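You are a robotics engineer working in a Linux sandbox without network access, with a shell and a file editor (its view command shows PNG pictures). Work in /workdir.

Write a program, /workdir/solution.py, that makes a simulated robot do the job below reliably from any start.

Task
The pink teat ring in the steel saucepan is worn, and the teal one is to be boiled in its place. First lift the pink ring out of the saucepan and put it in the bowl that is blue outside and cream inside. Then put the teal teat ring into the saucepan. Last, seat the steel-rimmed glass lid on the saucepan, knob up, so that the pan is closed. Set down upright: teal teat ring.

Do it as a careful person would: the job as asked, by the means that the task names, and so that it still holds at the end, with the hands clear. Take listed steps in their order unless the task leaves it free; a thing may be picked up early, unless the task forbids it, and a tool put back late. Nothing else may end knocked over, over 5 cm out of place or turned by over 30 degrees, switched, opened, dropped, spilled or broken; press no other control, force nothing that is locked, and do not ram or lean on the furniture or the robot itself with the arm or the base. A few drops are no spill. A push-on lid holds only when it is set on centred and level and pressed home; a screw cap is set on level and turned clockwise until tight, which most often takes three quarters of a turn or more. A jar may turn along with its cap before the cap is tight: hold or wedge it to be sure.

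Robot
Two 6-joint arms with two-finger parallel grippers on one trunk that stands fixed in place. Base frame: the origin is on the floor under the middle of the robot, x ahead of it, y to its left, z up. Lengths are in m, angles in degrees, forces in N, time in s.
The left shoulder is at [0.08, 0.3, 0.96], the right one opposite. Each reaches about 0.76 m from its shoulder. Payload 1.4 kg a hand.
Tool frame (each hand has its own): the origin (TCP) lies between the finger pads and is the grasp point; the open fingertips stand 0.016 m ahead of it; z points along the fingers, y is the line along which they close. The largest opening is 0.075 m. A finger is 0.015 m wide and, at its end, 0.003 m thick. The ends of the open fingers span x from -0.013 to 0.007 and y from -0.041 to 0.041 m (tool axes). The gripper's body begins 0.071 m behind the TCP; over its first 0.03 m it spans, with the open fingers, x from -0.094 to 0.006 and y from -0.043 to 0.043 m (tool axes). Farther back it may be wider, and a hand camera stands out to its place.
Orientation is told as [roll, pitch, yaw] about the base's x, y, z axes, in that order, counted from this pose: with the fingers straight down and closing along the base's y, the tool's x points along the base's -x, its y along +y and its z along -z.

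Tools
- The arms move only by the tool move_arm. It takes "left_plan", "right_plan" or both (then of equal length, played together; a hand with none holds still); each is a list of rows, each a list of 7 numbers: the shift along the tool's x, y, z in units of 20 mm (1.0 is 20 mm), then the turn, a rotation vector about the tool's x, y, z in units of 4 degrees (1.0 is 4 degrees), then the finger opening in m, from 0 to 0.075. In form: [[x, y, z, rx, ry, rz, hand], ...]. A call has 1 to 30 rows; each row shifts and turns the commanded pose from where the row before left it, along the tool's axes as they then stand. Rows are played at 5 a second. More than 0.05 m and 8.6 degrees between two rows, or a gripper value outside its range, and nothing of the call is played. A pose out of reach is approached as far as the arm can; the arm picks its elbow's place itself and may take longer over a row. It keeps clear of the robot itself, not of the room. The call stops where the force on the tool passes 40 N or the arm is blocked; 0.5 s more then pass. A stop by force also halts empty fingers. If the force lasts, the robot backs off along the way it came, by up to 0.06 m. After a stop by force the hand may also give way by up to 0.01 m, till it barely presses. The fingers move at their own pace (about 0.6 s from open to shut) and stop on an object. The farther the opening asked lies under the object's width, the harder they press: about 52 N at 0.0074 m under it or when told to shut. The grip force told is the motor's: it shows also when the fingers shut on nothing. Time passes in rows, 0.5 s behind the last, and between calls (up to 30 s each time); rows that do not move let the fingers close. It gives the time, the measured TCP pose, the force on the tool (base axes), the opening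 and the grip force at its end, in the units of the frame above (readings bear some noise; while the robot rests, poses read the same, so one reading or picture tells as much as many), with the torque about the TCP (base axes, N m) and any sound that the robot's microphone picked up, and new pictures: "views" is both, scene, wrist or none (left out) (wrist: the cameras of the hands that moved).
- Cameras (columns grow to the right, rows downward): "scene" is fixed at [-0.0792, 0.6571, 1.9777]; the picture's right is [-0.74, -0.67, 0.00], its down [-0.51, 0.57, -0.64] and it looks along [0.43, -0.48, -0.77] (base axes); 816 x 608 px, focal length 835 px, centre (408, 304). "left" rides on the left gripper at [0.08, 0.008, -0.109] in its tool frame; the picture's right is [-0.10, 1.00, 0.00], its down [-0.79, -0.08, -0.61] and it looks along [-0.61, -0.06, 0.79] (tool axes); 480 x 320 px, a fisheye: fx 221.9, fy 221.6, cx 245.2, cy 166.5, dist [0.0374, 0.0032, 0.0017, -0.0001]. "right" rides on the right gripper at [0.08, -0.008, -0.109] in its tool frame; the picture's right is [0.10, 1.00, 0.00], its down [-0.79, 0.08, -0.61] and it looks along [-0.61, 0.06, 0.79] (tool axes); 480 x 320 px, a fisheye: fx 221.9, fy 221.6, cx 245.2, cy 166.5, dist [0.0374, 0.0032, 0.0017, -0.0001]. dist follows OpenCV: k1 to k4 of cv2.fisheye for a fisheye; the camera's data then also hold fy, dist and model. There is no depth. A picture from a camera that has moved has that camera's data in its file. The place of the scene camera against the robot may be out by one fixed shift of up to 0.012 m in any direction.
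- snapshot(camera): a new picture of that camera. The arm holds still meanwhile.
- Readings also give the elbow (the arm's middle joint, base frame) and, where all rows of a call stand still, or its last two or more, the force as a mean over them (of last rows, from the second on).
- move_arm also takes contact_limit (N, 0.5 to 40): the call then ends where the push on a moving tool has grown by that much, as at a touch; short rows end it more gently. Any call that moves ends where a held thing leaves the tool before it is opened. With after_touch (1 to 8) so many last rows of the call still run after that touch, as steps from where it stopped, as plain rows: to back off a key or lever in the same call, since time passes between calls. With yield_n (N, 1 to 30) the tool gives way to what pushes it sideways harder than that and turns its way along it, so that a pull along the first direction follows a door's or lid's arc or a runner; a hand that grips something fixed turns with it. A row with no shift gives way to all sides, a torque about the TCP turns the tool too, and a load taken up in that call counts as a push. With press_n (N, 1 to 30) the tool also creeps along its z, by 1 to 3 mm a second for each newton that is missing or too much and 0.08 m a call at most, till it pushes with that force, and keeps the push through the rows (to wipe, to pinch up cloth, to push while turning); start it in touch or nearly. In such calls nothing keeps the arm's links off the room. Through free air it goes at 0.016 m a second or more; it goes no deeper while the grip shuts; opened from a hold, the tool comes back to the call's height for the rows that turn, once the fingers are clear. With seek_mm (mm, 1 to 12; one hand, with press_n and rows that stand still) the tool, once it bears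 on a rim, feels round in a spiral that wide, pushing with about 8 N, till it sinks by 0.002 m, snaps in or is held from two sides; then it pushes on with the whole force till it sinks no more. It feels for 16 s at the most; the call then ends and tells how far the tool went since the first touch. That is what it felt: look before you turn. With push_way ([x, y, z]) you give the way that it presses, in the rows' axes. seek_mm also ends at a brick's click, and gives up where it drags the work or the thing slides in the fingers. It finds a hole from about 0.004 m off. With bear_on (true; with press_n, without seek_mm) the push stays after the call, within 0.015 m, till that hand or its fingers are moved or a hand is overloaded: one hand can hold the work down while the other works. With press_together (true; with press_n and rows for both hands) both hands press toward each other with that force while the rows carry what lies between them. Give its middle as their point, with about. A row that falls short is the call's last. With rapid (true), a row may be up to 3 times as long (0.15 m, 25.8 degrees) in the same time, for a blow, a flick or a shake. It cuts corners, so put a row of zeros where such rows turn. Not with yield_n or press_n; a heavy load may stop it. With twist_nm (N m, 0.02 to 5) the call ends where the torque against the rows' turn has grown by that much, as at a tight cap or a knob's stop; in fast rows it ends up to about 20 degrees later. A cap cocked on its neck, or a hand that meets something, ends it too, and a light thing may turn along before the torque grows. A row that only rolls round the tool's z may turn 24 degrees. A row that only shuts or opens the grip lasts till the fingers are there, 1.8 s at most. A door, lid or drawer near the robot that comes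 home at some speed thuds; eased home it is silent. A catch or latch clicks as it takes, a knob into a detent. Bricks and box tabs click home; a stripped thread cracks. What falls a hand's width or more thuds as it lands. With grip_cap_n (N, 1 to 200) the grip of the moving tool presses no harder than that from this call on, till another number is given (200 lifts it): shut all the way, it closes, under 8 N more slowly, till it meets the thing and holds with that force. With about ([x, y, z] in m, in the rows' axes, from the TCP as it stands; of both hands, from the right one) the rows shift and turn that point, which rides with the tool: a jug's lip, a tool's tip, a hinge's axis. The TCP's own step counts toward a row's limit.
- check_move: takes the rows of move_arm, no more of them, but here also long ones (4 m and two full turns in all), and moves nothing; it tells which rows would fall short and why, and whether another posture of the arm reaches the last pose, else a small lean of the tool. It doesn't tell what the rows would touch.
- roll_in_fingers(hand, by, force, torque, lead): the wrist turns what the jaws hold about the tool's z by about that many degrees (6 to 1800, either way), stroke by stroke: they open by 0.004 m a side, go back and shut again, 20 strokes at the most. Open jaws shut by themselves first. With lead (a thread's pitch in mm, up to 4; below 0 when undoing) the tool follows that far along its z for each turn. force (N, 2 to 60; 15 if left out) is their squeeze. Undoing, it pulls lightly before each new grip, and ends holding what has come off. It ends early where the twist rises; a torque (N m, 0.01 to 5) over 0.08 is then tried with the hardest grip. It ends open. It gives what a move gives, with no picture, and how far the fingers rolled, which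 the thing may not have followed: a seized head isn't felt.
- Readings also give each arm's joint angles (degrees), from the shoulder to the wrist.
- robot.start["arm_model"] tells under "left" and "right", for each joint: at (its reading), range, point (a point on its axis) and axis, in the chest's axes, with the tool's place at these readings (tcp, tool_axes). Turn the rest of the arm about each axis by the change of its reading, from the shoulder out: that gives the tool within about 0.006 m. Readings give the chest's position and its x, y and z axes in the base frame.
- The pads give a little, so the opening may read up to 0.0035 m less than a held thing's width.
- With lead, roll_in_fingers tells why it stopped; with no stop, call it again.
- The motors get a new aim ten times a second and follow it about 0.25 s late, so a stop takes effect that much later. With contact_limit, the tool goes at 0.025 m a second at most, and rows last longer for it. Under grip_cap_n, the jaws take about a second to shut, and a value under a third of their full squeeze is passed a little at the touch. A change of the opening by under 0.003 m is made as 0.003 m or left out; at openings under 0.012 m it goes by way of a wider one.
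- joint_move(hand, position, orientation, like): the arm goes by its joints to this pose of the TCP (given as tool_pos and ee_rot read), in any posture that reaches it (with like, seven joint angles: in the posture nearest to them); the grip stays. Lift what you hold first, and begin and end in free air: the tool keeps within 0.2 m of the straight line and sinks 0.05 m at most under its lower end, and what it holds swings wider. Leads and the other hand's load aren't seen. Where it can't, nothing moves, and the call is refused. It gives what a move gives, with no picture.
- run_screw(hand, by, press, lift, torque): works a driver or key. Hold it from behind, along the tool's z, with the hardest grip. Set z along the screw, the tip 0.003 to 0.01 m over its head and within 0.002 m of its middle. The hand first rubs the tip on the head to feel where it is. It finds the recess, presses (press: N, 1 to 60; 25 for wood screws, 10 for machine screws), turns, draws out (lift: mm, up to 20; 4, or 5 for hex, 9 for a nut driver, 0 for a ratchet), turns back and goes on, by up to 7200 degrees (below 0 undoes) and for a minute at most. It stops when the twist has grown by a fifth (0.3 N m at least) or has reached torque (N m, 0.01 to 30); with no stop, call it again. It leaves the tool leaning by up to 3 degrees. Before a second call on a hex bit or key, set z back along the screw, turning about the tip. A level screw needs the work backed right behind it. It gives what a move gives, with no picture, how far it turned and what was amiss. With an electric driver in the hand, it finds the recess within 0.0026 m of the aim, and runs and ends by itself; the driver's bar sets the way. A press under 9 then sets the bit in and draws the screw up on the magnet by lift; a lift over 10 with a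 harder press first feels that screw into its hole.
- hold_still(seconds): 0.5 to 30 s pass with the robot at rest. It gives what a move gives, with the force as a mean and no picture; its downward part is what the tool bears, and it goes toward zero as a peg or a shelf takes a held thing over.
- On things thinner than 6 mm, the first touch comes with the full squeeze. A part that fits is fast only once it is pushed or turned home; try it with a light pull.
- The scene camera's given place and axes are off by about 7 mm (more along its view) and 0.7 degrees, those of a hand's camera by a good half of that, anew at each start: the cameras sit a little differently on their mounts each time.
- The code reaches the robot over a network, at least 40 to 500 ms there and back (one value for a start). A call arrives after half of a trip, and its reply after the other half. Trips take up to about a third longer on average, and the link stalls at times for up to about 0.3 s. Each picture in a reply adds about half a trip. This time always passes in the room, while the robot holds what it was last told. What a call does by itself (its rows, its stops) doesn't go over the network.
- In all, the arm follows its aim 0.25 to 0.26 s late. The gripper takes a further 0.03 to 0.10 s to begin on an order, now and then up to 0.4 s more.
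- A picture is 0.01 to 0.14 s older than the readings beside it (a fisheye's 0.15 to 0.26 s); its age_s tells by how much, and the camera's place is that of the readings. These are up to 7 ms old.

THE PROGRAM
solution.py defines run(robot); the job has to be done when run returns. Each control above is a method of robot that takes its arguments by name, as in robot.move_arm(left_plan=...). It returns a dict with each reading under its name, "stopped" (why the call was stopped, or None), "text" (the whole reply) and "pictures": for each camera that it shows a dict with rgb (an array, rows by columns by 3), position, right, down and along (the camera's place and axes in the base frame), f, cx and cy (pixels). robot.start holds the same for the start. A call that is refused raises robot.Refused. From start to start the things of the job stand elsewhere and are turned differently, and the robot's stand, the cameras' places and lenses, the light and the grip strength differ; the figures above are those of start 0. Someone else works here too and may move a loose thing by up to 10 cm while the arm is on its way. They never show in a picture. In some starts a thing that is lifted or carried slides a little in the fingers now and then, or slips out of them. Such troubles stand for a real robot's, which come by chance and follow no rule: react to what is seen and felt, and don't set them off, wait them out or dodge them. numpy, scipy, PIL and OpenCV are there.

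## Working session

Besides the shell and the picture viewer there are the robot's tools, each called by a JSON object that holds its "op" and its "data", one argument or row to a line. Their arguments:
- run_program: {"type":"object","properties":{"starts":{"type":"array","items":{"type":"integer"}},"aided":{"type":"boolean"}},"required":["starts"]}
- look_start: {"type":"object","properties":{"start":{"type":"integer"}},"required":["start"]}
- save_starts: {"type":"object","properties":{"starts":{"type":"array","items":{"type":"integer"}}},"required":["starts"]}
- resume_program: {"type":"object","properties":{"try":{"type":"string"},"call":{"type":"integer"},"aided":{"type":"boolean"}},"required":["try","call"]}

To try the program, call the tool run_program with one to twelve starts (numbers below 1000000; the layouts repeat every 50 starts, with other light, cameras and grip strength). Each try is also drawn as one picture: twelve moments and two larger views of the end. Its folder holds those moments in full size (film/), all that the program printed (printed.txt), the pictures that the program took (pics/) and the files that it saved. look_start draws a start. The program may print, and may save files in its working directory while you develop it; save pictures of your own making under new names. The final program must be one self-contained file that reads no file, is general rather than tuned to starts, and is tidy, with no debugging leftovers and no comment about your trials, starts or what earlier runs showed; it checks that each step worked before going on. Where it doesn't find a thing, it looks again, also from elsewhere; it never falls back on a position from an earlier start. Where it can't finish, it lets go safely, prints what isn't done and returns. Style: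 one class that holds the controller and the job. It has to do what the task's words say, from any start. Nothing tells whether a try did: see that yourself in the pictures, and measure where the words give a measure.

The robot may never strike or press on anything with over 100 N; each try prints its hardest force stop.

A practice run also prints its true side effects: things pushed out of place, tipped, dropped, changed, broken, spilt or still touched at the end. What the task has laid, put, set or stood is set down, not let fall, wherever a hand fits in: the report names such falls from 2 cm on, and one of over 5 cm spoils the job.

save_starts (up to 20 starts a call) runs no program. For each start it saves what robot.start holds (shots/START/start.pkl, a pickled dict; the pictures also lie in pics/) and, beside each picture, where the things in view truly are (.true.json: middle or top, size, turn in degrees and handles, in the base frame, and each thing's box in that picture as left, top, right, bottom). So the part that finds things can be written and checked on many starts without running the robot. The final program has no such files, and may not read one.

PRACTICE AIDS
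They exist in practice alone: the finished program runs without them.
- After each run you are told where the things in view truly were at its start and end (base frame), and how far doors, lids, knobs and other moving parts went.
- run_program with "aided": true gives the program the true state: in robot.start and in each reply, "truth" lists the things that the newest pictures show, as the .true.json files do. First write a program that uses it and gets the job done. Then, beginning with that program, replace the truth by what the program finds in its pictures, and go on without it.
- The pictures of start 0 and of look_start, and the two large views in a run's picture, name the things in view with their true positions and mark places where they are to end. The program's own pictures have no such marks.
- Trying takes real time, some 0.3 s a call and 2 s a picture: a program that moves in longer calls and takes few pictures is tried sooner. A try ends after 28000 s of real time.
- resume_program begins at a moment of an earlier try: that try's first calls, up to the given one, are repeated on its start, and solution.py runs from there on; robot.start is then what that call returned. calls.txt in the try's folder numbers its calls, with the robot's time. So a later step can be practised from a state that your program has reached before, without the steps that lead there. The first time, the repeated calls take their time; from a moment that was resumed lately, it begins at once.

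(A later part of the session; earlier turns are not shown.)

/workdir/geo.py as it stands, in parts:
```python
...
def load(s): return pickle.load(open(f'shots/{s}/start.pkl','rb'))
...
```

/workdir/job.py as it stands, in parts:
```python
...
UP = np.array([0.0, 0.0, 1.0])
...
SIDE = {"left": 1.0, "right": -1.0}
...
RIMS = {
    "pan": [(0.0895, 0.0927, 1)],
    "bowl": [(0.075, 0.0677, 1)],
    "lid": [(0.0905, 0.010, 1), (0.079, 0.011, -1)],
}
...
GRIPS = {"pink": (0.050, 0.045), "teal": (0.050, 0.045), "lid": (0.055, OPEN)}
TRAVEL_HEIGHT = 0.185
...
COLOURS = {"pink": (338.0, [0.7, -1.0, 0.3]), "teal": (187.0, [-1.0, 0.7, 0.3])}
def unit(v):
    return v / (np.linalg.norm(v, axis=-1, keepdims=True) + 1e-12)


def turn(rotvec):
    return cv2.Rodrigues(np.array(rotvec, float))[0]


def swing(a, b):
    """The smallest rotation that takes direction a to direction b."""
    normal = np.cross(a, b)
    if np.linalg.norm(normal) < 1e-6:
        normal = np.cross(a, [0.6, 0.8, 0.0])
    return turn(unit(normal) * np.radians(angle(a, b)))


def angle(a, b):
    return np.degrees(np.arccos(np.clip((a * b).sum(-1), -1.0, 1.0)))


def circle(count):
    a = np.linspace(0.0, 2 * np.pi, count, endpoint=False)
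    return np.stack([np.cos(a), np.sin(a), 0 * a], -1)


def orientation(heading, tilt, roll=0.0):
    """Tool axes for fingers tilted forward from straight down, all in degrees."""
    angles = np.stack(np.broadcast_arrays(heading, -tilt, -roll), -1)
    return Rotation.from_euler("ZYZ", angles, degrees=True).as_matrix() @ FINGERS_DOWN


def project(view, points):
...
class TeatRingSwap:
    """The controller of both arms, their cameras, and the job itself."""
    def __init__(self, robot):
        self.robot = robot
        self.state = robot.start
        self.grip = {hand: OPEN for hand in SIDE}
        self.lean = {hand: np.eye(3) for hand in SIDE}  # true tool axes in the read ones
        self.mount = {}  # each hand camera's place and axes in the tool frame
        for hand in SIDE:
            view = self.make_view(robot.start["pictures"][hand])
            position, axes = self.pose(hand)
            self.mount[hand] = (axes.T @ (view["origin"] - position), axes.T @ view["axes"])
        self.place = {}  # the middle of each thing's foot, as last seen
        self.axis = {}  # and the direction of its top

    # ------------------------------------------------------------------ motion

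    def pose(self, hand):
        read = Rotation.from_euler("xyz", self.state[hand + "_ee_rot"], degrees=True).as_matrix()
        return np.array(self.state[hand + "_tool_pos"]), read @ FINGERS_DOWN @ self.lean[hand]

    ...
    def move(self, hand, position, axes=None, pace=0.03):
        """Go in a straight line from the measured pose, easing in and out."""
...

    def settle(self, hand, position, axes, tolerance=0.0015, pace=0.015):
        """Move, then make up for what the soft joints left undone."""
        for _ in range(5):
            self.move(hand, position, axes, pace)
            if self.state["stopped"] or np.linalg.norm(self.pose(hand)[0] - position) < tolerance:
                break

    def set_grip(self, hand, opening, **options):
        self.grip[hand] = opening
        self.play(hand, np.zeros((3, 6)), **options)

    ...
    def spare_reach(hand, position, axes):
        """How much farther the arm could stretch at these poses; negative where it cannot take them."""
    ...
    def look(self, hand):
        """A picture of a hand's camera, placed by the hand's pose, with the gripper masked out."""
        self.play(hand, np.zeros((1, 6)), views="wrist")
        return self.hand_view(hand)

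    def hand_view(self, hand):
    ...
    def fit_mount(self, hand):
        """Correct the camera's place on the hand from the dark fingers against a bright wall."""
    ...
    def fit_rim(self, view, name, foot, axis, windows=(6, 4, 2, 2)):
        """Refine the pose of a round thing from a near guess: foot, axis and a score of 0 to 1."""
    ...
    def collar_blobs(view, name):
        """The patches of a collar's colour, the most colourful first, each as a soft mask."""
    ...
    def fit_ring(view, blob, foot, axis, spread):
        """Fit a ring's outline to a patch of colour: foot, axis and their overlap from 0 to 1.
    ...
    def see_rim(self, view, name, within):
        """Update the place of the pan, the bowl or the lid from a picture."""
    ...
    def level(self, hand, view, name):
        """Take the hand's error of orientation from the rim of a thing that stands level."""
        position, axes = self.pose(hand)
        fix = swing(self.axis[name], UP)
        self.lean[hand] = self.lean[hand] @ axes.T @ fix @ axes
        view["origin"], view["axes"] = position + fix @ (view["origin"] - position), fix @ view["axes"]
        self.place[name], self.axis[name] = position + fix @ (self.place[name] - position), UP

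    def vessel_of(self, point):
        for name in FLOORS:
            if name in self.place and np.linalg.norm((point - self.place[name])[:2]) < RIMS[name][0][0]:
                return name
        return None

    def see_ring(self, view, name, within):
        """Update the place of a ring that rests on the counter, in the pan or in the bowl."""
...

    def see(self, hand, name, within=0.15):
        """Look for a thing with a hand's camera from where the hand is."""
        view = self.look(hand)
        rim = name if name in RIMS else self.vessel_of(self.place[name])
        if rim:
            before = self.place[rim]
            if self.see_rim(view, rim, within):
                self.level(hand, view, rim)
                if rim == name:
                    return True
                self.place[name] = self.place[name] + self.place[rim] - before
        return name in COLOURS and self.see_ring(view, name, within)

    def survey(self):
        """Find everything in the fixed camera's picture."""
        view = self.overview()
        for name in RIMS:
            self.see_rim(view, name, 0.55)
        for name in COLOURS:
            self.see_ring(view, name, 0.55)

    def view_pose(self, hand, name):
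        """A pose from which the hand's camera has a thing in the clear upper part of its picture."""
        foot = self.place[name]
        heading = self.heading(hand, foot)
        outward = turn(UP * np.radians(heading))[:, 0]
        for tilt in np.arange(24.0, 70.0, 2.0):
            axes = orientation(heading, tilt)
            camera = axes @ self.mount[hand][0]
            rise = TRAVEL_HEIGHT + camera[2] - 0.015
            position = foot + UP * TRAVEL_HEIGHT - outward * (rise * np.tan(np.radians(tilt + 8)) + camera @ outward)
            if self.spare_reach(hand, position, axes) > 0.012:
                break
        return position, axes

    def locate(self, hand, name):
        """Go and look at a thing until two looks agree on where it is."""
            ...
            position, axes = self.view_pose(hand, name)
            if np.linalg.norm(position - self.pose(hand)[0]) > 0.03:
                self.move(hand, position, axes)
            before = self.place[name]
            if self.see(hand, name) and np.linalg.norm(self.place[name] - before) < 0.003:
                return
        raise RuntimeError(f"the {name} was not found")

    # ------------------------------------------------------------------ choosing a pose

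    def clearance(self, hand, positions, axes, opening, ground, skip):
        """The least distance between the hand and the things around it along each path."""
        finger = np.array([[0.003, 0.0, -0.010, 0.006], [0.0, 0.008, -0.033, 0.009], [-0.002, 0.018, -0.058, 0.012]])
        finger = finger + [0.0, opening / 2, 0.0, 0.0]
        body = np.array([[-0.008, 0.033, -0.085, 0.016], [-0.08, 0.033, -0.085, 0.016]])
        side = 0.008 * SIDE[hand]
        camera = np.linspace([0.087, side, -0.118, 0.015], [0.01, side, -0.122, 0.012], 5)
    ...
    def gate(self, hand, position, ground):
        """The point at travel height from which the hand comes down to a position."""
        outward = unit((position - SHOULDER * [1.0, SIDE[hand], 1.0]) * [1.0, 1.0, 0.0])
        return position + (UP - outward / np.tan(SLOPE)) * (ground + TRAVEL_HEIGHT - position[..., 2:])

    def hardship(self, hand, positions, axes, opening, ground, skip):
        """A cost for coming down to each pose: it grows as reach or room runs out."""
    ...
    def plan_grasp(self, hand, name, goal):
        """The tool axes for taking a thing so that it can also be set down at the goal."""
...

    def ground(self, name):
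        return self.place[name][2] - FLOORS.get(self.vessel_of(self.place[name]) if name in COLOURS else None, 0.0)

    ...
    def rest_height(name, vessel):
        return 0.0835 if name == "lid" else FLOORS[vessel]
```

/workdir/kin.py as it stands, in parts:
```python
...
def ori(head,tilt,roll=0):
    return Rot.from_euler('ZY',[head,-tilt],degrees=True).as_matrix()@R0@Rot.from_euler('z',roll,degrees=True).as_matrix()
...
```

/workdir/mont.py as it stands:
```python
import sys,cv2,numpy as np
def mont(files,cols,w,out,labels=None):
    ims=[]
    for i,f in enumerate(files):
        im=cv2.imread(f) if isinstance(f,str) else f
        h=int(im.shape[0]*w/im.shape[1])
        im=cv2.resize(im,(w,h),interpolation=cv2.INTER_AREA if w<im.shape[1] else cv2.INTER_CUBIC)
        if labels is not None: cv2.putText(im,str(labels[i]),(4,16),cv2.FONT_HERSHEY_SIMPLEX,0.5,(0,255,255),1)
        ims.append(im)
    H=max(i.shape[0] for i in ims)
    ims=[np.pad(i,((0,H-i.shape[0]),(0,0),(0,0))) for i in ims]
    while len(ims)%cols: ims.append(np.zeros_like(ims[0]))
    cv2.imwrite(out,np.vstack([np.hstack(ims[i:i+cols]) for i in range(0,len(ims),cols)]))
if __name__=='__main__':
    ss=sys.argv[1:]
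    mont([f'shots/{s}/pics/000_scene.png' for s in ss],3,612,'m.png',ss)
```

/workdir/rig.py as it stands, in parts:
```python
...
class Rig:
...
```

```bash
cd /workdir && cat >> job.py <<'E'

    # ------------------------------------------------------------------ the steps

    def rest(self, hand):
        self.move(hand, np.array([0.26, 0.33 * SIDE[hand], 1.05]), orientation(8 * SIDE[hand], 25.0), pace=0.03)

    def prepare(self):
        """Raise the hands, find the things and calibrate the hand cameras."""
        for hand in SIDE:
            self.move(hand, self.pose(hand)[0] + UP * 0.15, orientation(0.0, 24.0))
            self.rest(hand)
        self.survey()
        for hand in SIDE:
            for tilt in (58.0, 70.0, 80.0):
                self.move(hand, np.array([0.40, 0.25 * SIDE[hand], 1.15]), orientation(-8 * SIDE[hand], tilt))
                if self.fit_mount(hand):
                    break
            self.rest(hand)

    def approach(self, hand, name, axes):
        """Bring the open fingers round a thing, looking on the way; False if it has moved off."""
        for standoff, tolerance in ((0.05, 0.008), (0.0, 0.0025)):
            for _ in range(4):
                before = self.place[name]
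                grip = before + UP * GRIPS[name][0]
                way = unit(self.gate(hand, grip, self.ground(name)) - grip)
                self.settle(hand, grip + way * standoff, axes, tolerance * 0.6)
                seen = self.see(hand, name)
                shift = np.linalg.norm(self.place[name] - before)
                print(name, standoff, seen, "s%.2f" % self.dbg, np.round((self.place[name] - before) * 1000, 1), "err", np.round((self.pose(hand)[0] - grip - way * standoff) * 1000, 1))
                if shift > 0.02:
                    return False
                if shift < tolerance:
                    break
        return True

    def lift(self, hand, ground):
        position, axes = self.pose(hand)
        self.move(hand, self.gate(hand, position, ground), axes, pace=0.015)

    def pick(self, hand, name, goal):
        self.set_grip(hand, GRIPS[name][1])
        for _ in range(4):
            self.locate(hand, name)
            axes = self.plan_grasp(hand, name, goal)
            ground = self.ground(name)
            self.move(hand, self.gate(hand, self.place[name] + UP * GRIPS[name][0], ground), axes)
            if self.approach(hand, name, axes):
                self.set_grip(hand, 0.0, grip_cap_n=15)
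                print("gap", self.state[hand + "_finger_gap"], self.state[hand + "_grip_force"])
                self.look(hand)
                self.lift(hand, ground)
                self.look(hand)
                print("gap", self.state[hand + "_finger_gap"], self.state[hand + "_grip_force"])
                return
            self.lift(hand, ground)
        raise RuntimeError(f"the {name} could not be picked up")
E
cat > dev.py <<'E'
import pickle,sys,traceback,numpy as np
class Spy:
    """wraps the robot and logs every call"""
    def __init__(s,robot): s.r=robot; s.start=robot.start; s.Refused=robot.Refused; s.log=[dict(robot.start,call='start')]; s.job=None
    def __getattr__(s,n):
        f=getattr(s.r,n)
        def g(**k):
            r=f(**k); j=s.job
            fr=[x.name for x in traceback.extract_stack() if x.filename.endswith('job.py')]
            e=dict(r,call=n,args=k,stack=fr)
            if j is not None: e['job']=pickle.loads(pickle.dumps({a:b for a,b in j.__dict__.items() if a not in('robot','state','dbg')}))
            s.log.append(e)
            if r.get('stopped'): print('STOPPED',len(s.log)-1,r['stopped'])
            return r
        return g
    def save(s): pickle.dump(s.log,open('log.pkl','wb'))
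E
cat > solution.py <<'E'
import sys; sys.path.insert(0,'/workdir')
import importlib,job,dev; importlib.reload(job); importlib.reload(dev)
from job import *
def run(robot):
    r=dev.Spy(robot); J=r.job=TeatRingSwap(r)
    try:
        J.prepare(); print({k:np.round(v,3).tolist() for k,v in J.place.items()})
        J.pick('left','teal','pan')
        J.pick('right','pink','bowl')
    finally: r.save()
E
```

```text
(no output)
```

{"op": "run_program", "data": {
  "starts": [49],
  "aided": true
}}

```text
start 49: the program ran to its end; ended at 79 s after 48 calls; force stops 0; side effects: teat ring is still touched; spare ring is still touched; picture: runs/007_start49/film.png
truly, at the start (base frame, m): teat ring middle [0.5, 0.03, 0.881], turned -90.0 degrees; cereal bowl middle [0.446, -0.211, 0.884], turned 126.0 degrees; teat ring middle [0.645, 0.261, 0.876], turned -160.0 degrees; saucepan middle [0.583, 0.03, 0.899], turned 0.0 degrees; saucepan lid middle [0.465, 0.342, 0.879], turned 139.0 degrees; top drawer middle [0.549, 0.197, 0.706], slid to 0.0 (shut 0.0, open 0.38); kitchen scale tare button middle [0.632, -0.379, 0.869], slid to -0.0 (shut 0.0, open 0.002); kitchen scale middle [0.715, -0.32, 0.859], turned -87.0 degrees; pan cupboard left door middle [0.369, -0.286, 0.454], turned to 0.0 degrees (shut 0.0, open 100.0); teat cover middle [0.637, 0.583, 0.875], turned -90.0 degrees
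truly, at the end (base frame, m): teat ring middle [0.451, -0.007, 1.007], turned -90.0 degrees; cereal bowl middle [0.446, -0.211, 0.884], turned 126.0 degrees; teat ring middle [0.586, 0.265, 1.003], turned -160.0 degrees; saucepan middle [0.583, 0.03, 0.899], turned 0.0 degrees; saucepan lid middle [0.465, 0.342, 0.879], turned 139.0 degrees; spare teat cover middle [0.8, 0.25, 0.875], turned -90.0 degrees; teat cover middle [0.637, 0.583, 0.875], turned -90.0 degrees; kettle switch middle [0.789, 0.581, 1.052], turned to 0.0 degrees (shut 0.0, open 14.0); kettle base middle [0.86, 0.01, 0.861], turned -90.0 degrees; measuring jug middle [0.83, -0.197, 0.922], turned -90.0 degrees; kitchen scale middle [0.715, -0.32, 0.859], turned -87.0 degrees; kettle middle [0.768, 0.649, 0.953], turned -73.0 degrees; kitchen scale tare button middle [0.632, -0.379, 0.869], slid to -0.0 (shut 0.0, open 0.002); kettle lid middle [0.76, 0.676, 1.049], turned to -0.0 degrees (shut 0.0, open 85.0)
truly, parts that move: top drawer slides from 0 (shut) to 380 (open) mm: 0 at the start, 0 to 0 on the way, 0 at the end; kitchen scale tare button slides from 0 (shut) to 2 (open) mm: -0 at the start, -0 to -0 on the way, -0 at the end; pan cupboard left door turns from 0 (shut) to 100 (open) degrees: 0 at the start, 0 to 0 on the way, 0 at the end; kettle lid turns from 0 (shut) to 85 (open) degrees: -0 at the start, -0 to -0 on the way, -0 at the end; kettle switch turns from 0 (shut) to 14 (open) degrees: 0 at the start, 0 to 0 on the way, 0 at the end
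{'pan': [0.491, 0.031, 0.862], 'bowl': [0.437, -0.223, 0.856], 'lid': [0.45, 0.338, 0.853], 'pink': [0.491, 0.032, 0.867], 'teal': [0.633, 0.266, 0.862]}
teal plan 0.0 34.0 0.0 cost 55.1 reach 0.0172 room 0.0506
teal 0.05 True s0.85 [ 1.2 -0.6  2.9] err [-0.2 -2.3 -2.3]
teal 0.0 True s0.84 [ 1.3 -0.3  0.8] err [0.5 0.5 1.4]
gap 0.0102 12.1
gap 0.0102 12.3
pink plan 0.0 28.0 0.0 cost 2.8 reach 0.0161 room 0.0246
pink 0.05 True s0.94 [-0.9 -0.1 -1.1] err [1.7 0.4 1.6]
pink 0.0 False s0.60 [0. 0. 0.] err [ 0.8  0.1 -1.3]
gap 0.0221 15.3
gap 0.0221 14.9
```

```bash
cd /workdir && cat > show.py <<'E'
import sys,pickle,glob,numpy as np,cv2
from mont import mont
def getlog(run):
    f=sorted(glob.glob(f'runs/*{run}/log.pkl'))[-1]; return pickle.load(open(f,'rb'))
if __name__=='__main__':
    L=getlog(sys.argv[1]); a=int(sys.argv[2]); b=int(sys.argv[3]); w=int(sys.argv[4]) if len(sys.argv)>4 else 400
    ims=[];lab=[]
    for i,e in enumerate(L):
        if a<=i<=b:
            for c,p in (e.get('pictures') or {}).items():
                if c=='scene': continue
                ims.append((((p['rgb'][:250,:,::-1]/255.)**.75)*255).astype(np.uint8).copy()); lab.append(f"{i} {c[0]} "+'>'.join(e.get('stack',[])[-5:-2]))
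    mont(ims,4 if w<=400 else 3,w,'m1.png',lab)
E
python show.py start49 14 48
```

```text
(no output)
```

View /workdir/m1.png

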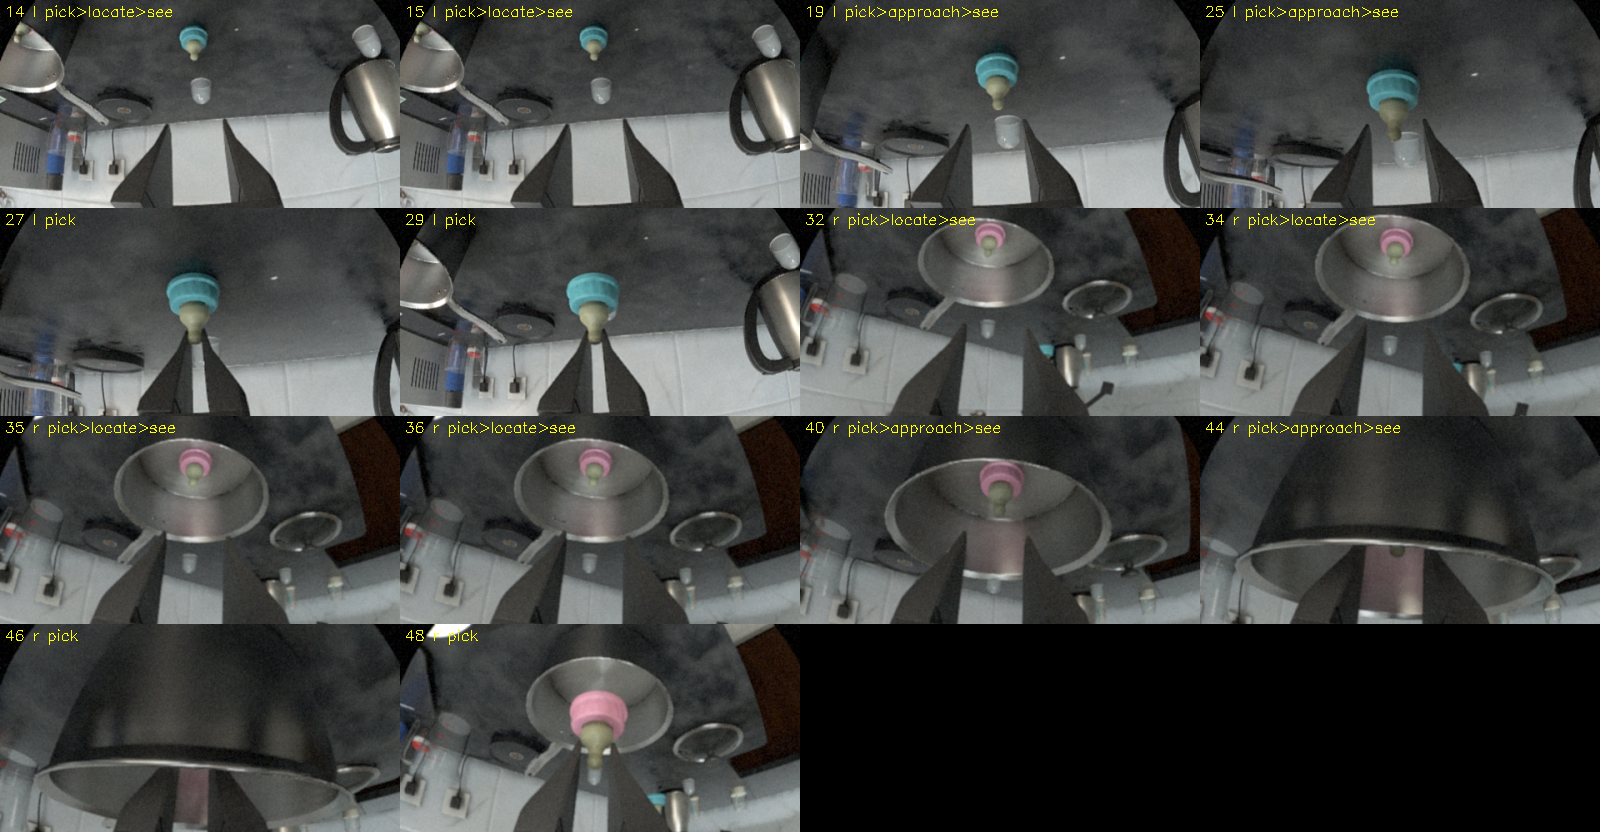

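```bash
cd /workdir && cat > replay.py <<'E'
import pickle,copy,numpy as np
from job import *
from show import getlog
class R: pass
def at(L,i):
    r=R(); r.start=L[0]; J=TeatRingSwap(r); J.__dict__.update(copy.deepcopy(L[i]['job'])); J.state=L[i]; J.play=lambda *a,**k:None
    return J
E
cat > t1.py <<'E'
from replay import *
L=getlog('start49'); np.set_printoptions(precision=1,suppress=True)
for i,h,n in[(19,'left','teal'),(25,'left','teal'),(27,'left','teal'),(29,'left','teal'),(40,'right','pink'),(48,'right','pink')]:
    J=at(L,i); v=J.hand_view(h); p,A=J.pose(h); B=J.collar_blobs(v,n)
    f,a,s=J.fit_ring(v,B[0],p-UP*.05 if i not in(19,40) else J.place[n],UP,[.03,.03,.03,.5])
    f2,a2,s2=J.fit_ring(v,B[0],f,UP,[.03,.03,.03,.002])
    t=min([np.array(x['centre']) for x in L[i]['truth'] if x['name']=='teat ring'],key=lambda c:np.linalg.norm(c-f))-UP*.026
    print(i,(f-p)*1000,a*57,round(s,2),(f2-p)*1000,round(s2,2),'true-est',(t-f2)*1000,Rotation.from_matrix(J.lean[h]).as_rotvec(degrees=True))
for i,e in enumerate(L):
    if 17<=i<=28 or 37<=i<=47:
        h='left' if i<30 else 'right'; print(i,e['stack'][-3:],np.array(e[h+'_tool_pos'])*1000,e[h+'_force'],np.array(e['args'][h+'_plan'])[:,:3].sum(0)*20)
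E
python t1.py
```

```text
19 [ 22.1   0.3 -90.2] [ 0.9  0.2 57. ] 0.85 [ 22.4   0.3 -90.2] 0.85 true-est [ 0.6 -0.5  2.5] [0. 0. 0.]
25 [  0.5  -0.8 -50.6] [ 0.9 -0.1 57. ] 0.84 [  0.8  -0.8 -50.6] 0.84 true-est [-0.7 -0.2  1.7] [0. 0. 0.]
27 [ -0.8  -0.3 -54. ] [ 0.9  0.  57. ] 0.84 [ -0.4  -0.3 -53.9] 0.84 true-est [-1.1  0.7  2.5] [0. 0. 0.]
29 [ -0.7  -0.5 -54.4] [ 2.3  0.2 57. ] 0.95 [  0.1  -0.5 -54.3] 0.95 true-est [-1.4  0.8  3.3] [0. 0. 0.]
40 [ 15.9  12.7 -99.2] [ 0.3  0.5 57. ] 0.9 [ 15.9  12.8 -99.1] 0.9 true-est [-8.2  6.5  6.1] [-0.6 -3.3  0.4]
48 [  0.3   0.2 -45.2] [-0.4 -0.4 57. ] 0.96 [  0.2   0.1 -45.2] 0.96 true-est [-6.4  6.6  2.6] [-0.6 -3.5  0.4]
17 ['settle', 'move', 'play'] [622.8 259.5 943.5] [-1.7, 0.7, 0.7] [15.8 -1.8 96.6]
18 ['settle', 'move', 'play'] [622.1 261.1 937.9] [2.3, 0.4, 2.5] [2.7 3.9 2.4]
19 ['see', 'look', 'play'] [622.  261.2 937.7] [0.5, 0.7, 2.4] [0. 0. 0.]
20 ['settle', 'move', 'play'] [642.  261.2 896.1] [-9.1, 0.1, -0.1] [ 3.8  1.9 45.8]
21 ['settle', 'move', 'play'] [648.4 261.7 898.5] [-14.3, 0.9, -1.4] [-2.8  0.4  0.1]
22 ['settle', 'move', 'play'] [642.7 261.5 886.7] [15.1, -1.0, 1.1] [ 3.8 -0.5 -1.4]
23 ['settle', 'move', 'play'] [642.8 261.7 891.8] [-8.3, -0.7, -2.7] [-7.4  0.1 -8.1]
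24 ['settle', 'move', 'play'] [645.  261.9 899.1] [10.0, -0.1, -0.4] [-4.5 -0.1 -3.9]
25 ['see', 'look', 'play'] [644.9 262.  898.9] [6.6, 0.2, 0.1] [0. 0. 0.]
26 ['pick', 'set_grip', 'play'] [646.5 261.6 902.3] [1.5, -0.3, -0.5] [0. 0. 0.]
27 ['pick', 'look', 'play'] [646.5 261.6 902.4] [1.1, -0.6, -0.4] [0. 0. 0.]
28 ['lift', 'move', 'play'] [ 587.2  264.7 1024.8] [-1.9, 0.0, -2.9] [ -24.1   -0.6 -138.3]
37 ['pick', 'move', 'play'] [ 458.9  -14.7 1035. ] [-2.0, -0.5, -1.5] [  3.2  -7.4 -14. ]
38 ['settle', 'move', 'play'] [490.7  10.2 956.4] [-11.2, -7.8, -4.2] [ 0.6  2.7 97.3]
39 ['settle', 'move', 'play'] [492.3  10.8 948.3] [3.3, 2.3, 1.6] [4.4 0.2 9. ]
40 ['see', 'look', 'play'] [492.3  10.7 948. ] [0.5, -0.5, 0.8] [0. 0. 0.]
41 ['settle', 'move', 'play'] [506.8  22.5 902.5] [-6.3, -3.7, 0.4] [ 3.1  1.7 51.5]
42 ['settle', 'move', 'play'] [508.1  22.4 898.8] [-10.4, -7.4, -2.2] [ 1.  -0.1  2.3]
43 ['settle', 'move', 'play'] [507.7  22.6 898.8] [-1.3, 0.1, 1.0] [ 0.3  0.7 -1.4]
44 ['see', 'look', 'play'] [507.7  22.6 898.7] [-0.9, -1.4, -0.5] [0. 0. 0.]
45 ['pick', 'set_grip', 'play'] [506.3  22.5 896.1] [-1.7, -0.8, 0.6] [0. 0. 0.]
46 ['pick', 'look', 'play'] [506.3  22.5 896.1] [-1.2, -1.0, -0.4] [0. 0. 0.]
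47 ['lift', 'move', 'play'] [ 457.2  -13.8 1023.6] [5.8, 3.6, 2.3] [   2.1   -1.  -148.9]
```

```bash
cd /workdir && cat > solution.py <<'E'
import sys; sys.path.insert(0,'/workdir')
from rig import *
import io,contextlib
def run(robot):
    g=Rig(robot); h='left'; out=[]
    def go(*a,**k):
        with contextlib.redirect_stdout(io.StringIO()): g.go(*a,**k)
    def watch(tag):
        s=tag
        for i in range(6):
            e=(g.pose(h)[0]-g.cmd[h][0])*1000
            s+=' |%.0f %.0f %.0f F%.0f'%(*e,g.last[h+'_force'][0])
            go(h)
        out.append(s)
    go(h,g.cmd[h][0]+[0,0,.14],ori(0,24))
    for P,t in[([.66,.3,.97],44),([.74,.3,.97],66)]:
        P=np.array(P); go(h,P+[-.04,0,.08],ori(0,t)); watch('gate')
        go(h,P+[-.02,0,.045],step=.012); watch('mid ')
        go(h,P,step=.012); watch('down')
        go(h,P+[.003,0,0]); watch('x+3 ')
        go(h,P+[.003,.003,0]); watch('y+3 ')
        go(h,P+[.003,.003,.004]); watch('z+4 ')
        go(h,P+[-.002,.003,.004]); watch('x-5 ')
        go(h,P+[-.002,.003,-.002]); watch('z-6 ')
    print('\n'.join(out))
E
```

```text
(no output)
```

{"op": "run_program", "data": {
  "starts": [49,4]
}}

```text
start 49: the program ran to its end; ended at 119 s after 113 calls; force stops 0; side effects: none; picture: runs/008_start49/film.png
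truly, at the start (base frame, m): teat ring middle [0.5, 0.03, 0.881], turned -90.0 degrees; cereal bowl middle [0.446, -0.211, 0.884], turned 126.0 degrees; teat ring middle [0.645, 0.261, 0.876], turned -160.0 degrees; saucepan middle [0.583, 0.03, 0.899], turned 0.0 degrees; saucepan lid middle [0.465, 0.342, 0.879], turned 139.0 degrees; top drawer middle [0.549, 0.197, 0.706], slid to 0.0 (shut 0.0, open 0.38); kitchen scale tare button middle [0.632, -0.379, 0.869], slid to -0.0 (shut 0.0, open 0.002); kitchen scale middle [0.715, -0.32, 0.859], turned -87.0 degrees; pan cupboard left door middle [0.369, -0.286, 0.454], turned to 0.0 degrees (shut 0.0, open 100.0); teat cover middle [0.637, 0.583, 0.875], turned -90.0 degrees
truly, at the end (base frame, m): cereal bowl middle [0.446, -0.211, 0.884], turned 126.0 degrees; teat ring middle [0.645, 0.261, 0.876], turned -160.0 degrees; saucepan middle [0.583, 0.03, 0.899], turned 0.0 degrees; saucepan lid middle [0.465, 0.342, 0.879], turned 139.0 degrees; spare teat cover middle [0.8, 0.25, 0.875], turned -90.0 degrees; kettle switch middle [0.789, 0.581, 1.052], turned to 0.0 degrees (shut 0.0, open 14.0); teat cover middle [0.637, 0.583, 0.875], turned -90.0 degrees; top drawer middle [0.549, 0.197, 0.706], slid to 0.0 (shut 0.0, open 0.38); kettle base middle [0.86, 0.01, 0.861], turned -90.0 degrees; kitchen scale tare button middle [0.632, -0.379, 0.869], slid to -0.0 (shut 0.0, open 0.002); kettle middle [0.768, 0.649, 0.953], turned -73.0 degrees; kettle lid middle [0.76, 0.676, 1.049], turned to -0.0 degrees (shut 0.0, open 85.0); kitchen scale middle [0.715, -0.32, 0.859], turned -87.0 degrees; pan cupboard left door middle [0.369, -0.286, 0.454], turned to 0.0 degrees (shut 0.0, open 100.0)
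truly, parts that move: top drawer slides from 0 (shut) to 380 (open) mm: 0 at the start, 0 to 0 on the way, 0 at the end; kitchen scale tare button slides from 0 (shut) to 2 (open) mm: -0 at the start, -0 to -0 on the way, -0 at the end; pan cupboard left door turns from 0 (shut) to 100 (open) degrees: 0 at the start, 0 to 0 on the way, 0 at the end; kettle switch turns from 0 (shut) to 14 (open) degrees: 0 at the start, 0 to 0 on the way, 0 at the end; kettle lid turns from 0 (shut) to 85 (open) degrees: -0 at the start, -0 to -0 on the way, -0 at the end
gate |-3 0 6 F-11 |-2 0 6 F-8 |-2 0 6 F-7 |-2 0 6 F-6 |-2 0 6 F-7 |-2 0 6 F-7
mid  |-2 -0 8 F-4 |-2 -0 8 F-2 |-2 -0 8 F-2 |-2 -0 8 F-3 |-2 -0 8 F-2 |-2 -1 8 F-2
down |-1 -0 8 F-2 |-1 -0 8 F-0 |-1 -0 8 F-1 |-1 -0 8 F-1 |-1 -0 8 F-0 |-1 -0 8 F-1
x+3  |-1 0 3 F-15 |-0 -0 4 F-6 |-0 -0 4 F-8 |-0 -0 4 F-7 |-0 -0 4 F-8 |-0 -0 4 F-7
y+3  |-0 -1 4 F-4 |-0 -1 4 F-7 |-0 -1 4 F-6 |-0 -1 4 F-6 |-0 -1 4 F-6 |-0 -1 4 F-5
z+4  |0 -1 5 F-10 |0 -1 5 F-3 |0 -1 5 F-4 |0 -1 5 F-3 |0 -1 5 F-3 |0 -1 5 F-4
x-5  |-0 -1 -8 F8 |-0 -1 -8 F5 |-0 -1 -8 F6 |-0 -1 -8 F6 |-0 -1 -8 F5 |-0 -1 -8 F6
z-6  |1 -0 -6 F14 |1 -1 -7 F7 |1 -0 -7 F7 |1 -0 -7 F7 |1 -0 -7 F6 |1 -0 -7 F6
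gate |2 -1 -12 F5 |2 0 -12 F6 |2 -0 -11 F6 |2 -0 -11 F6 |2 -0 -11 F6 |2 -0 -11 F6
mid  |-4 1 0 F-12 |-4 0 1 F-7 |-4 0 1 F-8 |-3 0 1 F-7 |-3 0 1 F-8 |-3 0 1 F-6
down |-3 -0 2 F-8 |-3 -0 2 F-7 |-3 -0 2 F-8 |-3 -0 2 F-7 |-3 -0 2 F-8 |-3 -0 2 F-7
x+3  |-1 -0 5 F-9 |-1 -0 5 F-8 |-1 -0 5 F-7 |-1 -0 6 F-6 |-1 -0 6 F-6 |-1 -0 6 F-7
y+3  |-1 -1 5 F-6 |-1 -1 5 F-6 |-1 -1 5 F-7 |-1 -1 5 F-6 |-1 -1 5 F-6 |-1 -1 5 F-6
z+4  |-0 -1 4 F-8 |-0 -1 4 F-8 |-0 -1 4 F-7 |-0 -1 4 F-8 |-0 -1 4 F-8 |-0 -1 4 F-7
x-5  |0 -1 -8 F6 |0 -1 -8 F6 |0 -1 -8 F6 |0 -1 -8 F6 |0 -1 -8 F6 |0 -1 -8 F6
z-6  |0 -1 -4 F8 |0 -1 -4 F6 |0 -1 -4 F6 |-0 -1 -4 F6 |-0 -1 -4 F6 |-0 -1 -4 F5

start 4: the program ran to its end; ended at 101 s after 113 calls; force stops 0; side effects: none; picture: runs/008_start4/film.png
truly, at the start (base frame, m): teat ring middle [0.5, 0.03, 0.881], turned -90.0 degrees; cereal bowl middle [0.457, -0.201, 0.884], turned -62.0 degrees; teat ring middle [0.699, 0.263, 0.876], turned -115.0 degrees; saucepan middle [0.583, 0.03, 0.899], turned 0.0 degrees; saucepan lid middle [0.47, 0.368, 0.879], turned -48.0 degrees; top drawer middle [0.549, 0.197, 0.706], slid to 0.0 (shut 0.0, open 0.38); kitchen scale tare button middle [0.632, -0.379, 0.869], slid to -0.0 (shut 0.0, open 0.002); kitchen scale middle [0.715, -0.32, 0.859], turned -87.0 degrees; pan cupboard left door middle [0.369, -0.286, 0.454], turned to 0.0 degrees (shut 0.0, open 100.0); teat cover middle [0.637, 0.583, 0.875], turned -90.0 degrees
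truly, at the end (base frame, m): teat ring middle [0.5, 0.03, 0.881], turned -90.0 degrees; cereal bowl middle [0.457, -0.201, 0.884], turned -62.0 degrees; saucepan middle [0.583, 0.03, 0.899], turned 0.0 degrees; saucepan lid middle [0.47, 0.368, 0.879], turned -48.0 degrees; kettle switch middle [0.789, 0.581, 1.052], turned to 0.0 degrees (shut 0.0, open 14.0); teat cover middle [0.637, 0.583, 0.875], turned -90.0 degrees; top drawer middle [0.549, 0.197, 0.706], slid to 0.0 (shut 0.0, open 0.38); kettle base middle [0.86, 0.01, 0.861], turned -90.0 degrees; kitchen scale tare button middle [0.632, -0.379, 0.869], slid to -0.0 (shut 0.0, open 0.002); kettle middle [0.768, 0.649, 0.953], turned -73.0 degrees; kettle lid middle [0.76, 0.676, 1.049], turned to -0.0 degrees (shut 0.0, open 85.0); kitchen scale middle [0.715, -0.32, 0.859], turned -87.0 degrees; pan cupboard left door middle [0.369, -0.286, 0.454], turned to 0.0 degrees (shut 0.0, open 100.0)
truly, parts that move: top drawer slides from 0 (shut) to 380 (open) mm: 0 at the start, 0 to 0 on the way, 0 at the end; kitchen scale tare button slides from 0 (shut) to 2 (open) mm: -0 at the start, -0 to -0 on the way, -0 at the end; pan cupboard left door turns from 0 (shut) to 100 (open) degrees: 0 at the start, 0 to 0 on the way, 0 at the end; kettle switch turns from 0 (shut) to 14 (open) degrees: 0 at the start, 0 to 0 on the way, 0 at the end; kettle lid turns from 0 (shut) to 85 (open) degrees: -0 at the start, -0 to -0 on the way, -0 at the end
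gate |-2 -1 5 F-12 |-1 -1 5 F-8 |-1 -1 5 F-6 |-1 -1 5 F-7 |-1 -0 5 F-6 |-1 -0 5 F-7
mid  |-2 -0 8 F-0 |-2 -0 8 F0 |-2 -0 7 F-1 |-2 -0 7 F0 |-2 -0 7 F-0 |-2 -0 7 F-0
down |-1 -0 8 F-6 |-1 -0 8 F-3 |-1 -0 8 F-3 |-1 -0 8 F-2 |-1 -0 8 F-2 |-1 -0 7 F-2
x+3  |0 -0 4 F-11 |0 -0 4 F-7 |0 -0 4 F-7 |0 0 4 F-8 |0 0 4 F-7 |0 0 4 F-8
y+3  |0 -1 4 F-8 |0 -1 4 F-6 |0 -1 4 F-6 |0 -1 4 F-4 |0 -1 4 F-4 |0 -1 4 F-5
z+4  |0 -1 5 F-9 |0 -1 5 F-6 |0 -1 5 F-8 |0 -1 5 F-8 |0 -1 5 F-7 |0 -1 5 F-7
x-5  |-1 -0 -10 F14 |-1 -1 -10 F8 |-1 -1 -10 F7 |-1 -1 -10 F7 |-1 -0 -10 F7 |-1 -0 -10 F7
z-6  |-1 -1 -7 F7 |-1 -1 -7 F7 |-1 -1 -7 F7 |-1 -1 -7 F6 |-1 -1 -7 F7 |-1 -1 -7 F6
gate |1 1 -8 F10 |1 1 -8 F8 |1 1 -8 F8 |1 1 -8 F7 |1 1 -8 F7 |1 1 -8 F7
mid  |-4 1 -1 F-8 |-4 1 -1 F-7 |-4 1 -1 F-7 |-4 1 -1 F-7 |-4 1 -1 F-8 |-4 1 -0 F-7
down |-3 1 2 F-8 |-3 1 2 F-8 |-3 1 2 F-8 |-3 1 2 F-7 |-3 1 2 F-7 |-3 1 3 F-7
x+3  |-3 1 4 F-8 |-3 1 4 F-7 |-3 1 4 F-8 |-3 1 4 F-7 |-3 1 4 F-7 |-3 1 4 F-8
y+3  |-2 -0 5 F-7 |-2 -0 5 F-7 |-2 -0 5 F-8 |-2 -0 5 F-7 |-2 -0 5 F-7 |-2 -0 5 F-8
z+4  |-1 -0 4 F-15 |-1 0 5 F-8 |-1 0 5 F-7 |-1 0 5 F-7 |-1 0 5 F-7 |-1 0 5 F-7
x-5  |-0 -0 -8 F7 |-0 -0 -8 F6 |-0 -0 -8 F5 |-0 -0 -8 F6 |-0 -0 -8 F6 |-0 -0 -8 F5
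z-6  |-1 -1 -7 F9 |-1 -1 -7 F7 |-1 -1 -7 F7 |-1 -1 -7 F7 |-1 -1 -7 F8 |-1 -0 -7 F6
```

```bash
cd /workdir && python - <<'E'
s=open('job.py').read()
a=s.index('    def settle('); b=s.index('    def set_grip(')
s=s[:a]+s[b:]
s=s.replace('''        self.axis = {}  # and the direction of its top
''','''        self.axis = {}  # and the direction of its top
        self.held = None  # the name of the thing in hand, and its foot and axis in the tool frame
''')
a=s.index('    def see(self'); b=s.index('    def survey(')
s=s[:a]+'''    def see_held(self, hand, view):
        """Measure how the held thing sits in the fingers and mask it out; forget it if it is gone."""
        name, foot, axis = self.held
        position, axes = self.pose(hand)
        foot, axis = position + axes @ foot, axes @ axis
        if name in RIMS:
            fits = [self.fit_rim(view, name, foot, axis, (12, 8, 4, 2))]
        else:
            fits = [self.fit_ring(view, blob, foot, axis, [0.01, 0.01, 0.01, 0.3]) for blob in self.collar_blobs(view, name)]
        fits = [fit for fit in fits if fit[2] > 0.5]
        if self.state[hand + "_finger_gap"] < 0.003:
            self.held = None
            return
        if fits:
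            foot, axis, score = max(fits, key=lambda fit: fit[2])
            self.held = name, axes.T @ (foot - position), axes.T @ axis
            print("  held", np.round((foot + axis * GRIPS[name][0] - position) * 1000, 1), np.round(axis[:2] * 57, 1), "s%.2f" % score, self.state[hand + "_finger_gap"])
        else:
            print("  held not seen")
        frame = swing(UP, axis)
        if name in RIMS:
            band = [project(view, foot + (circle(60) * r + UP * z) @ frame.T) for r, z in ((0.093, 0.009), (0.076, 0.011))]
            cv2.fillPoly(view["clear"], [edge.astype(np.int32) for edge in band], 0)
        else:
            body = np.r_[circle(16) * 0.025, circle(16) * 0.022 + UP * 0.02, [UP * 0.055]] @ frame.T
            cv2.fillConvexPoly(view["clear"], cv2.convexHull(project(view, foot + body).astype(np.int32)), 0)

    def see(self, hand, name, within=0.15):
        """Look for a thing with a hand's camera from where the hand is."""
        view = self.look(hand)
        if self.held:
            self.see_held(hand, view)
        rim = name if name in RIMS else self.vessel_of(self.place[name])
        if rim:
            before = self.place[rim]
            if self.see_rim(view, rim, within):
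                self.level(hand, view, rim)
                if rim == name:
                    return True
                self.place[name] = self.place[name] + self.place[rim] - before
        return name in COLOURS and self.see_ring(view, name, within)

'''+s[b:]
a=s.index('    def view_pose('); b=s.index('    # ------------------------------------------------------------------ choosing')
s=s[:a]+'''    def view_pose(self, hand, name, axes=None):
        """A pose from which the hand's camera has a thing in the clear upper part of its picture."""
        foot = self.place[name]
        heading = self.heading(hand, foot)
        outward = turn(UP * np.radians(heading))[:, 0]
        for axes in orientation(heading, np.arange(24.0, 70.0, 2.0)) if axes is None else [axes]:
            camera = axes @ self.mount[hand][0]
            back = (TRAVEL_HEIGHT + camera[2] - 0.015) * np.tan(np.radians(min(angle(axes[:, 2], -UP), 52) + 8))
            position = foot + UP * TRAVEL_HEIGHT - outward * (back + camera @ outward)
            if self.spare_reach(hand, position, axes) > 0.012:
                break
        return position, axes

    def locate(self, hand, name, keep=None):
        """Go and look at a thing until two looks agree on where it is."""
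        for _ in range(8):
            position, axes = self.view_pose(hand, name, keep)
            if np.linalg.norm(position - self.pose(hand)[0]) > 0.03:
                self.move(hand, position, axes)
            before = self.place[name]
            seen = self.see(hand, name)
            print("locate", name, seen, "s%.2f" % self.dbg, np.round((self.place[name] - before) * 1000, 1))
            if seen and np.linalg.norm(self.place[name] - before) < 0.003:
                return
        raise RuntimeError(f"the {name} was not found")

'''+s[b:]
a=s.index('    def ground(self')
s=s[:a]+'''    def plan_release(self, hand, vessel):
        """The tool axes that stand the held thing as upright in or on a vessel as reach and room allow."""
        name, foot, axis = self.held
        veer, tilt, roll = np.mgrid[-20:21:10, 10:81:2, -70:71:5].reshape(3, -1).astype(float)
        axes = orientation(self.heading(hand, self.place[vessel]) + veer, tilt, roll)
        positions = self.place[vessel] + UP * self.rest_height(name, vessel) - axes @ foot
        cost = self.hardship(hand, positions, axes, GRIPS[name][1], self.place[vessel][2], name)
        cost += (angle(axes @ axis, UP) / (2 if name == "lid" else 8)) ** 2 + np.abs(veer) / 8
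        best = axes[cost.argmin()]
        i = cost.argmin(); print(name, "release", veer[i], tilt[i], roll[i], "cost %.1f reach %.4f room %.4f" % (cost[i], self.dbg[0][i], self.dbg[1][i]), "off %.1f" % angle(best @ axis, UP))
        return best

'''+s[a:]
a=s.index('    def approach(')
s=s[:a]+'''    def approach(self, hand, name, axes):
        """Bring the open fingers round a thing, looking on the way; False if it has moved off."""
        for _ in range(3):
            for standoff in (0.06, 0.025, 0.0):
                before = self.place[name]
                grip = before + UP * GRIPS[name][0]
                way = unit(self.gate(hand, grip, self.ground(name)) - grip)
                self.move(hand, grip + way * standoff, axes, pace=0.012)
                seen = self.see(hand, name)
                error = self.pose(hand)[0] - self.place[name] - UP * GRIPS[name][0]
                print(name, standoff, seen, "s%.2f" % self.dbg, np.round((self.place[name] - before) * 1000, 1), "err", np.round((error - way * standoff) * 1000, 1))
                if np.linalg.norm(self.place[name] - before) > 0.02:
                    return False
            if np.linalg.norm(error) < 0.006:
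                return True
        return False

    def lift(self, hand, ground):
        position, axes = self.pose(hand)
        self.move(hand, self.gate(hand, position, ground), axes, pace=0.015)

    def pick(self, hand, name, goal):
        self.set_grip(hand, GRIPS[name][1])
        self.locate(hand, name)
        axes = self.plan_grasp(hand, name, goal)
        ground = self.ground(name)
        self.move(hand, self.gate(hand, self.place[name] + UP * GRIPS[name][0], ground), axes)
        if self.approach(hand, name, axes):
            self.set_grip(hand, 0.0, grip_cap_n=40 if name == "lid" else 15)
            position, axes = self.pose(hand)
            self.held = name, axes.T @ (self.place[name] - position), axes.T @ self.axis[name]
        self.lift(hand, ground)
        if self.held:
            self.see_held(hand, self.look(hand))
        return self.held is not None

    def put(self, hand, vessel):
        name = self.held[0]
        self.locate(hand, vessel, self.plan_release(hand, vessel))
        axes = self.plan_release(hand, vessel)
        for height in (None, 0.035, 0.018, -0.003) if name == "lid" else (None, 0.06, 0.02, -0.002):
            _, foot, axis = self.held
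            if angle(axes @ axis, UP) < 6:
                axes = swing(axes @ axis, UP) @ axes
            before = self.place[vessel]
            dip = 0.023 * np.linalg.norm((axes @ axis)[:2])
            end = before + UP * (self.rest_height(name, vessel) + dip) - axes @ foot
            gate = self.gate(hand, end, before[2])
            way = UP if name == "lid" else unit(gate - end)
            target = gate if height is None else end + way * height
            self.move(hand, target, axes, pace=0.03 if height is None else 0.01)
            seen = self.see(hand, vessel, 0.15 if height is None else 0.01)
            print("put", height, seen, "s%.2f" % self.dbg, np.round((self.place[vessel] - before) * 1000, 1), "err", np.round((self.pose(hand)[0] - target) * 1000, 1))
        self.held = None
        self.set_grip(hand, GRIPS[name][1])
        self.lift(hand, self.place[vessel][2])
        self.place[name] = self.place[vessel] + UP * self.rest_height(name, vessel)
        self.locate(hand, name)
        print("final", np.round((self.place[name] - self.place[vessel]) * 1000, 1))

    def run(self):
        self.prepare()
        for hand, name, vessel in (("right", "pink", "bowl"), ("left", "teal", "pan"), ("left", "lid", "pan")):
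            for _ in range(3):
                if self.pick(hand, name, vessel):
                    self.put(hand, vessel)
                    break
            self.rest(hand)
'''
open('job.py','w').write(s)
E
cat > solution.py <<'E'
import sys; sys.path.insert(0,'/workdir')
import importlib,job,dev; importlib.reload(job); importlib.reload(dev)
from job import *
import contextlib,traceback
def run(robot):
    r=dev.Spy(robot); J=r.job=TeatRingSwap(r)
    with open('out.txt','w') as f, contextlib.redirect_stdout(f):
        try: J.run()
        except Exception: print(traceback.format_exc()); raise
        finally: r.save()
E
```

```text
(no output)
```

{"op": "run_program", "data": {
  "starts": [49],
  "aided": true
}}

```text
start 49: the program ran to its end; ended at 196 s after 118 calls; force stops 0; side effects: none; picture: runs/009_start49/film.png
truly, at the start (base frame, m): teat ring middle [0.5, 0.03, 0.881], turned -90.0 degrees; cereal bowl middle [0.446, -0.211, 0.884], turned 126.0 degrees; teat ring middle [0.645, 0.261, 0.876], turned -160.0 degrees; saucepan middle [0.583, 0.03, 0.899], turned 0.0 degrees; saucepan lid middle [0.465, 0.342, 0.879], turned 139.0 degrees; top drawer middle [0.549, 0.197, 0.706], slid to 0.0 (shut 0.0, open 0.38); kitchen scale tare button middle [0.632, -0.379, 0.869], slid to -0.0 (shut 0.0, open 0.002); kitchen scale middle [0.715, -0.32, 0.859], turned -87.0 degrees; pan cupboard left door middle [0.369, -0.286, 0.454], turned to 0.0 degrees (shut 0.0, open 100.0); teat cover middle [0.637, 0.583, 0.875], turned -90.0 degrees
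truly, at the end (base frame, m): teat ring middle [0.449, -0.209, 0.884], turned -113.0 degrees; cereal bowl middle [0.446, -0.211, 0.884], turned 126.0 degrees; teat ring middle [0.5, 0.036, 0.881], turned 172.0 degrees; saucepan middle [0.583, 0.03, 0.899], turned 0.0 degrees; saucepan lid middle [0.499, 0.03, 0.965], turned 117.0 degrees; kitchen scale tare button middle [0.632, -0.379, 0.869], slid to -0.0 (shut 0.0, open 0.002)
truly, parts that move: top drawer slides from 0 (shut) to 380 (open) mm: 0 at the start, 0 to 0 on the way, 0 at the end; kitchen scale tare button slides from 0 (shut) to 2 (open) mm: -0 at the start, -0 to -0 on the way, -0 at the end; pan cupboard left door turns from 0 (shut) to 100 (open) degrees: 0 at the start, 0 to 0 on the way, 0 at the end; kettle switch turns from 0 (shut) to 14 (open) degrees: 0 at the start, 0 to 0 on the way, 0 at the end; kettle lid turns from 0 (shut) to 85 (open) degrees: -0 at the start, -0 to -0 on the way, -0 at the end; middle drawer slides from 0 (shut) to 380 (open) mm: 0 at the start, 0 to 0 on the way, 0 at the end
```

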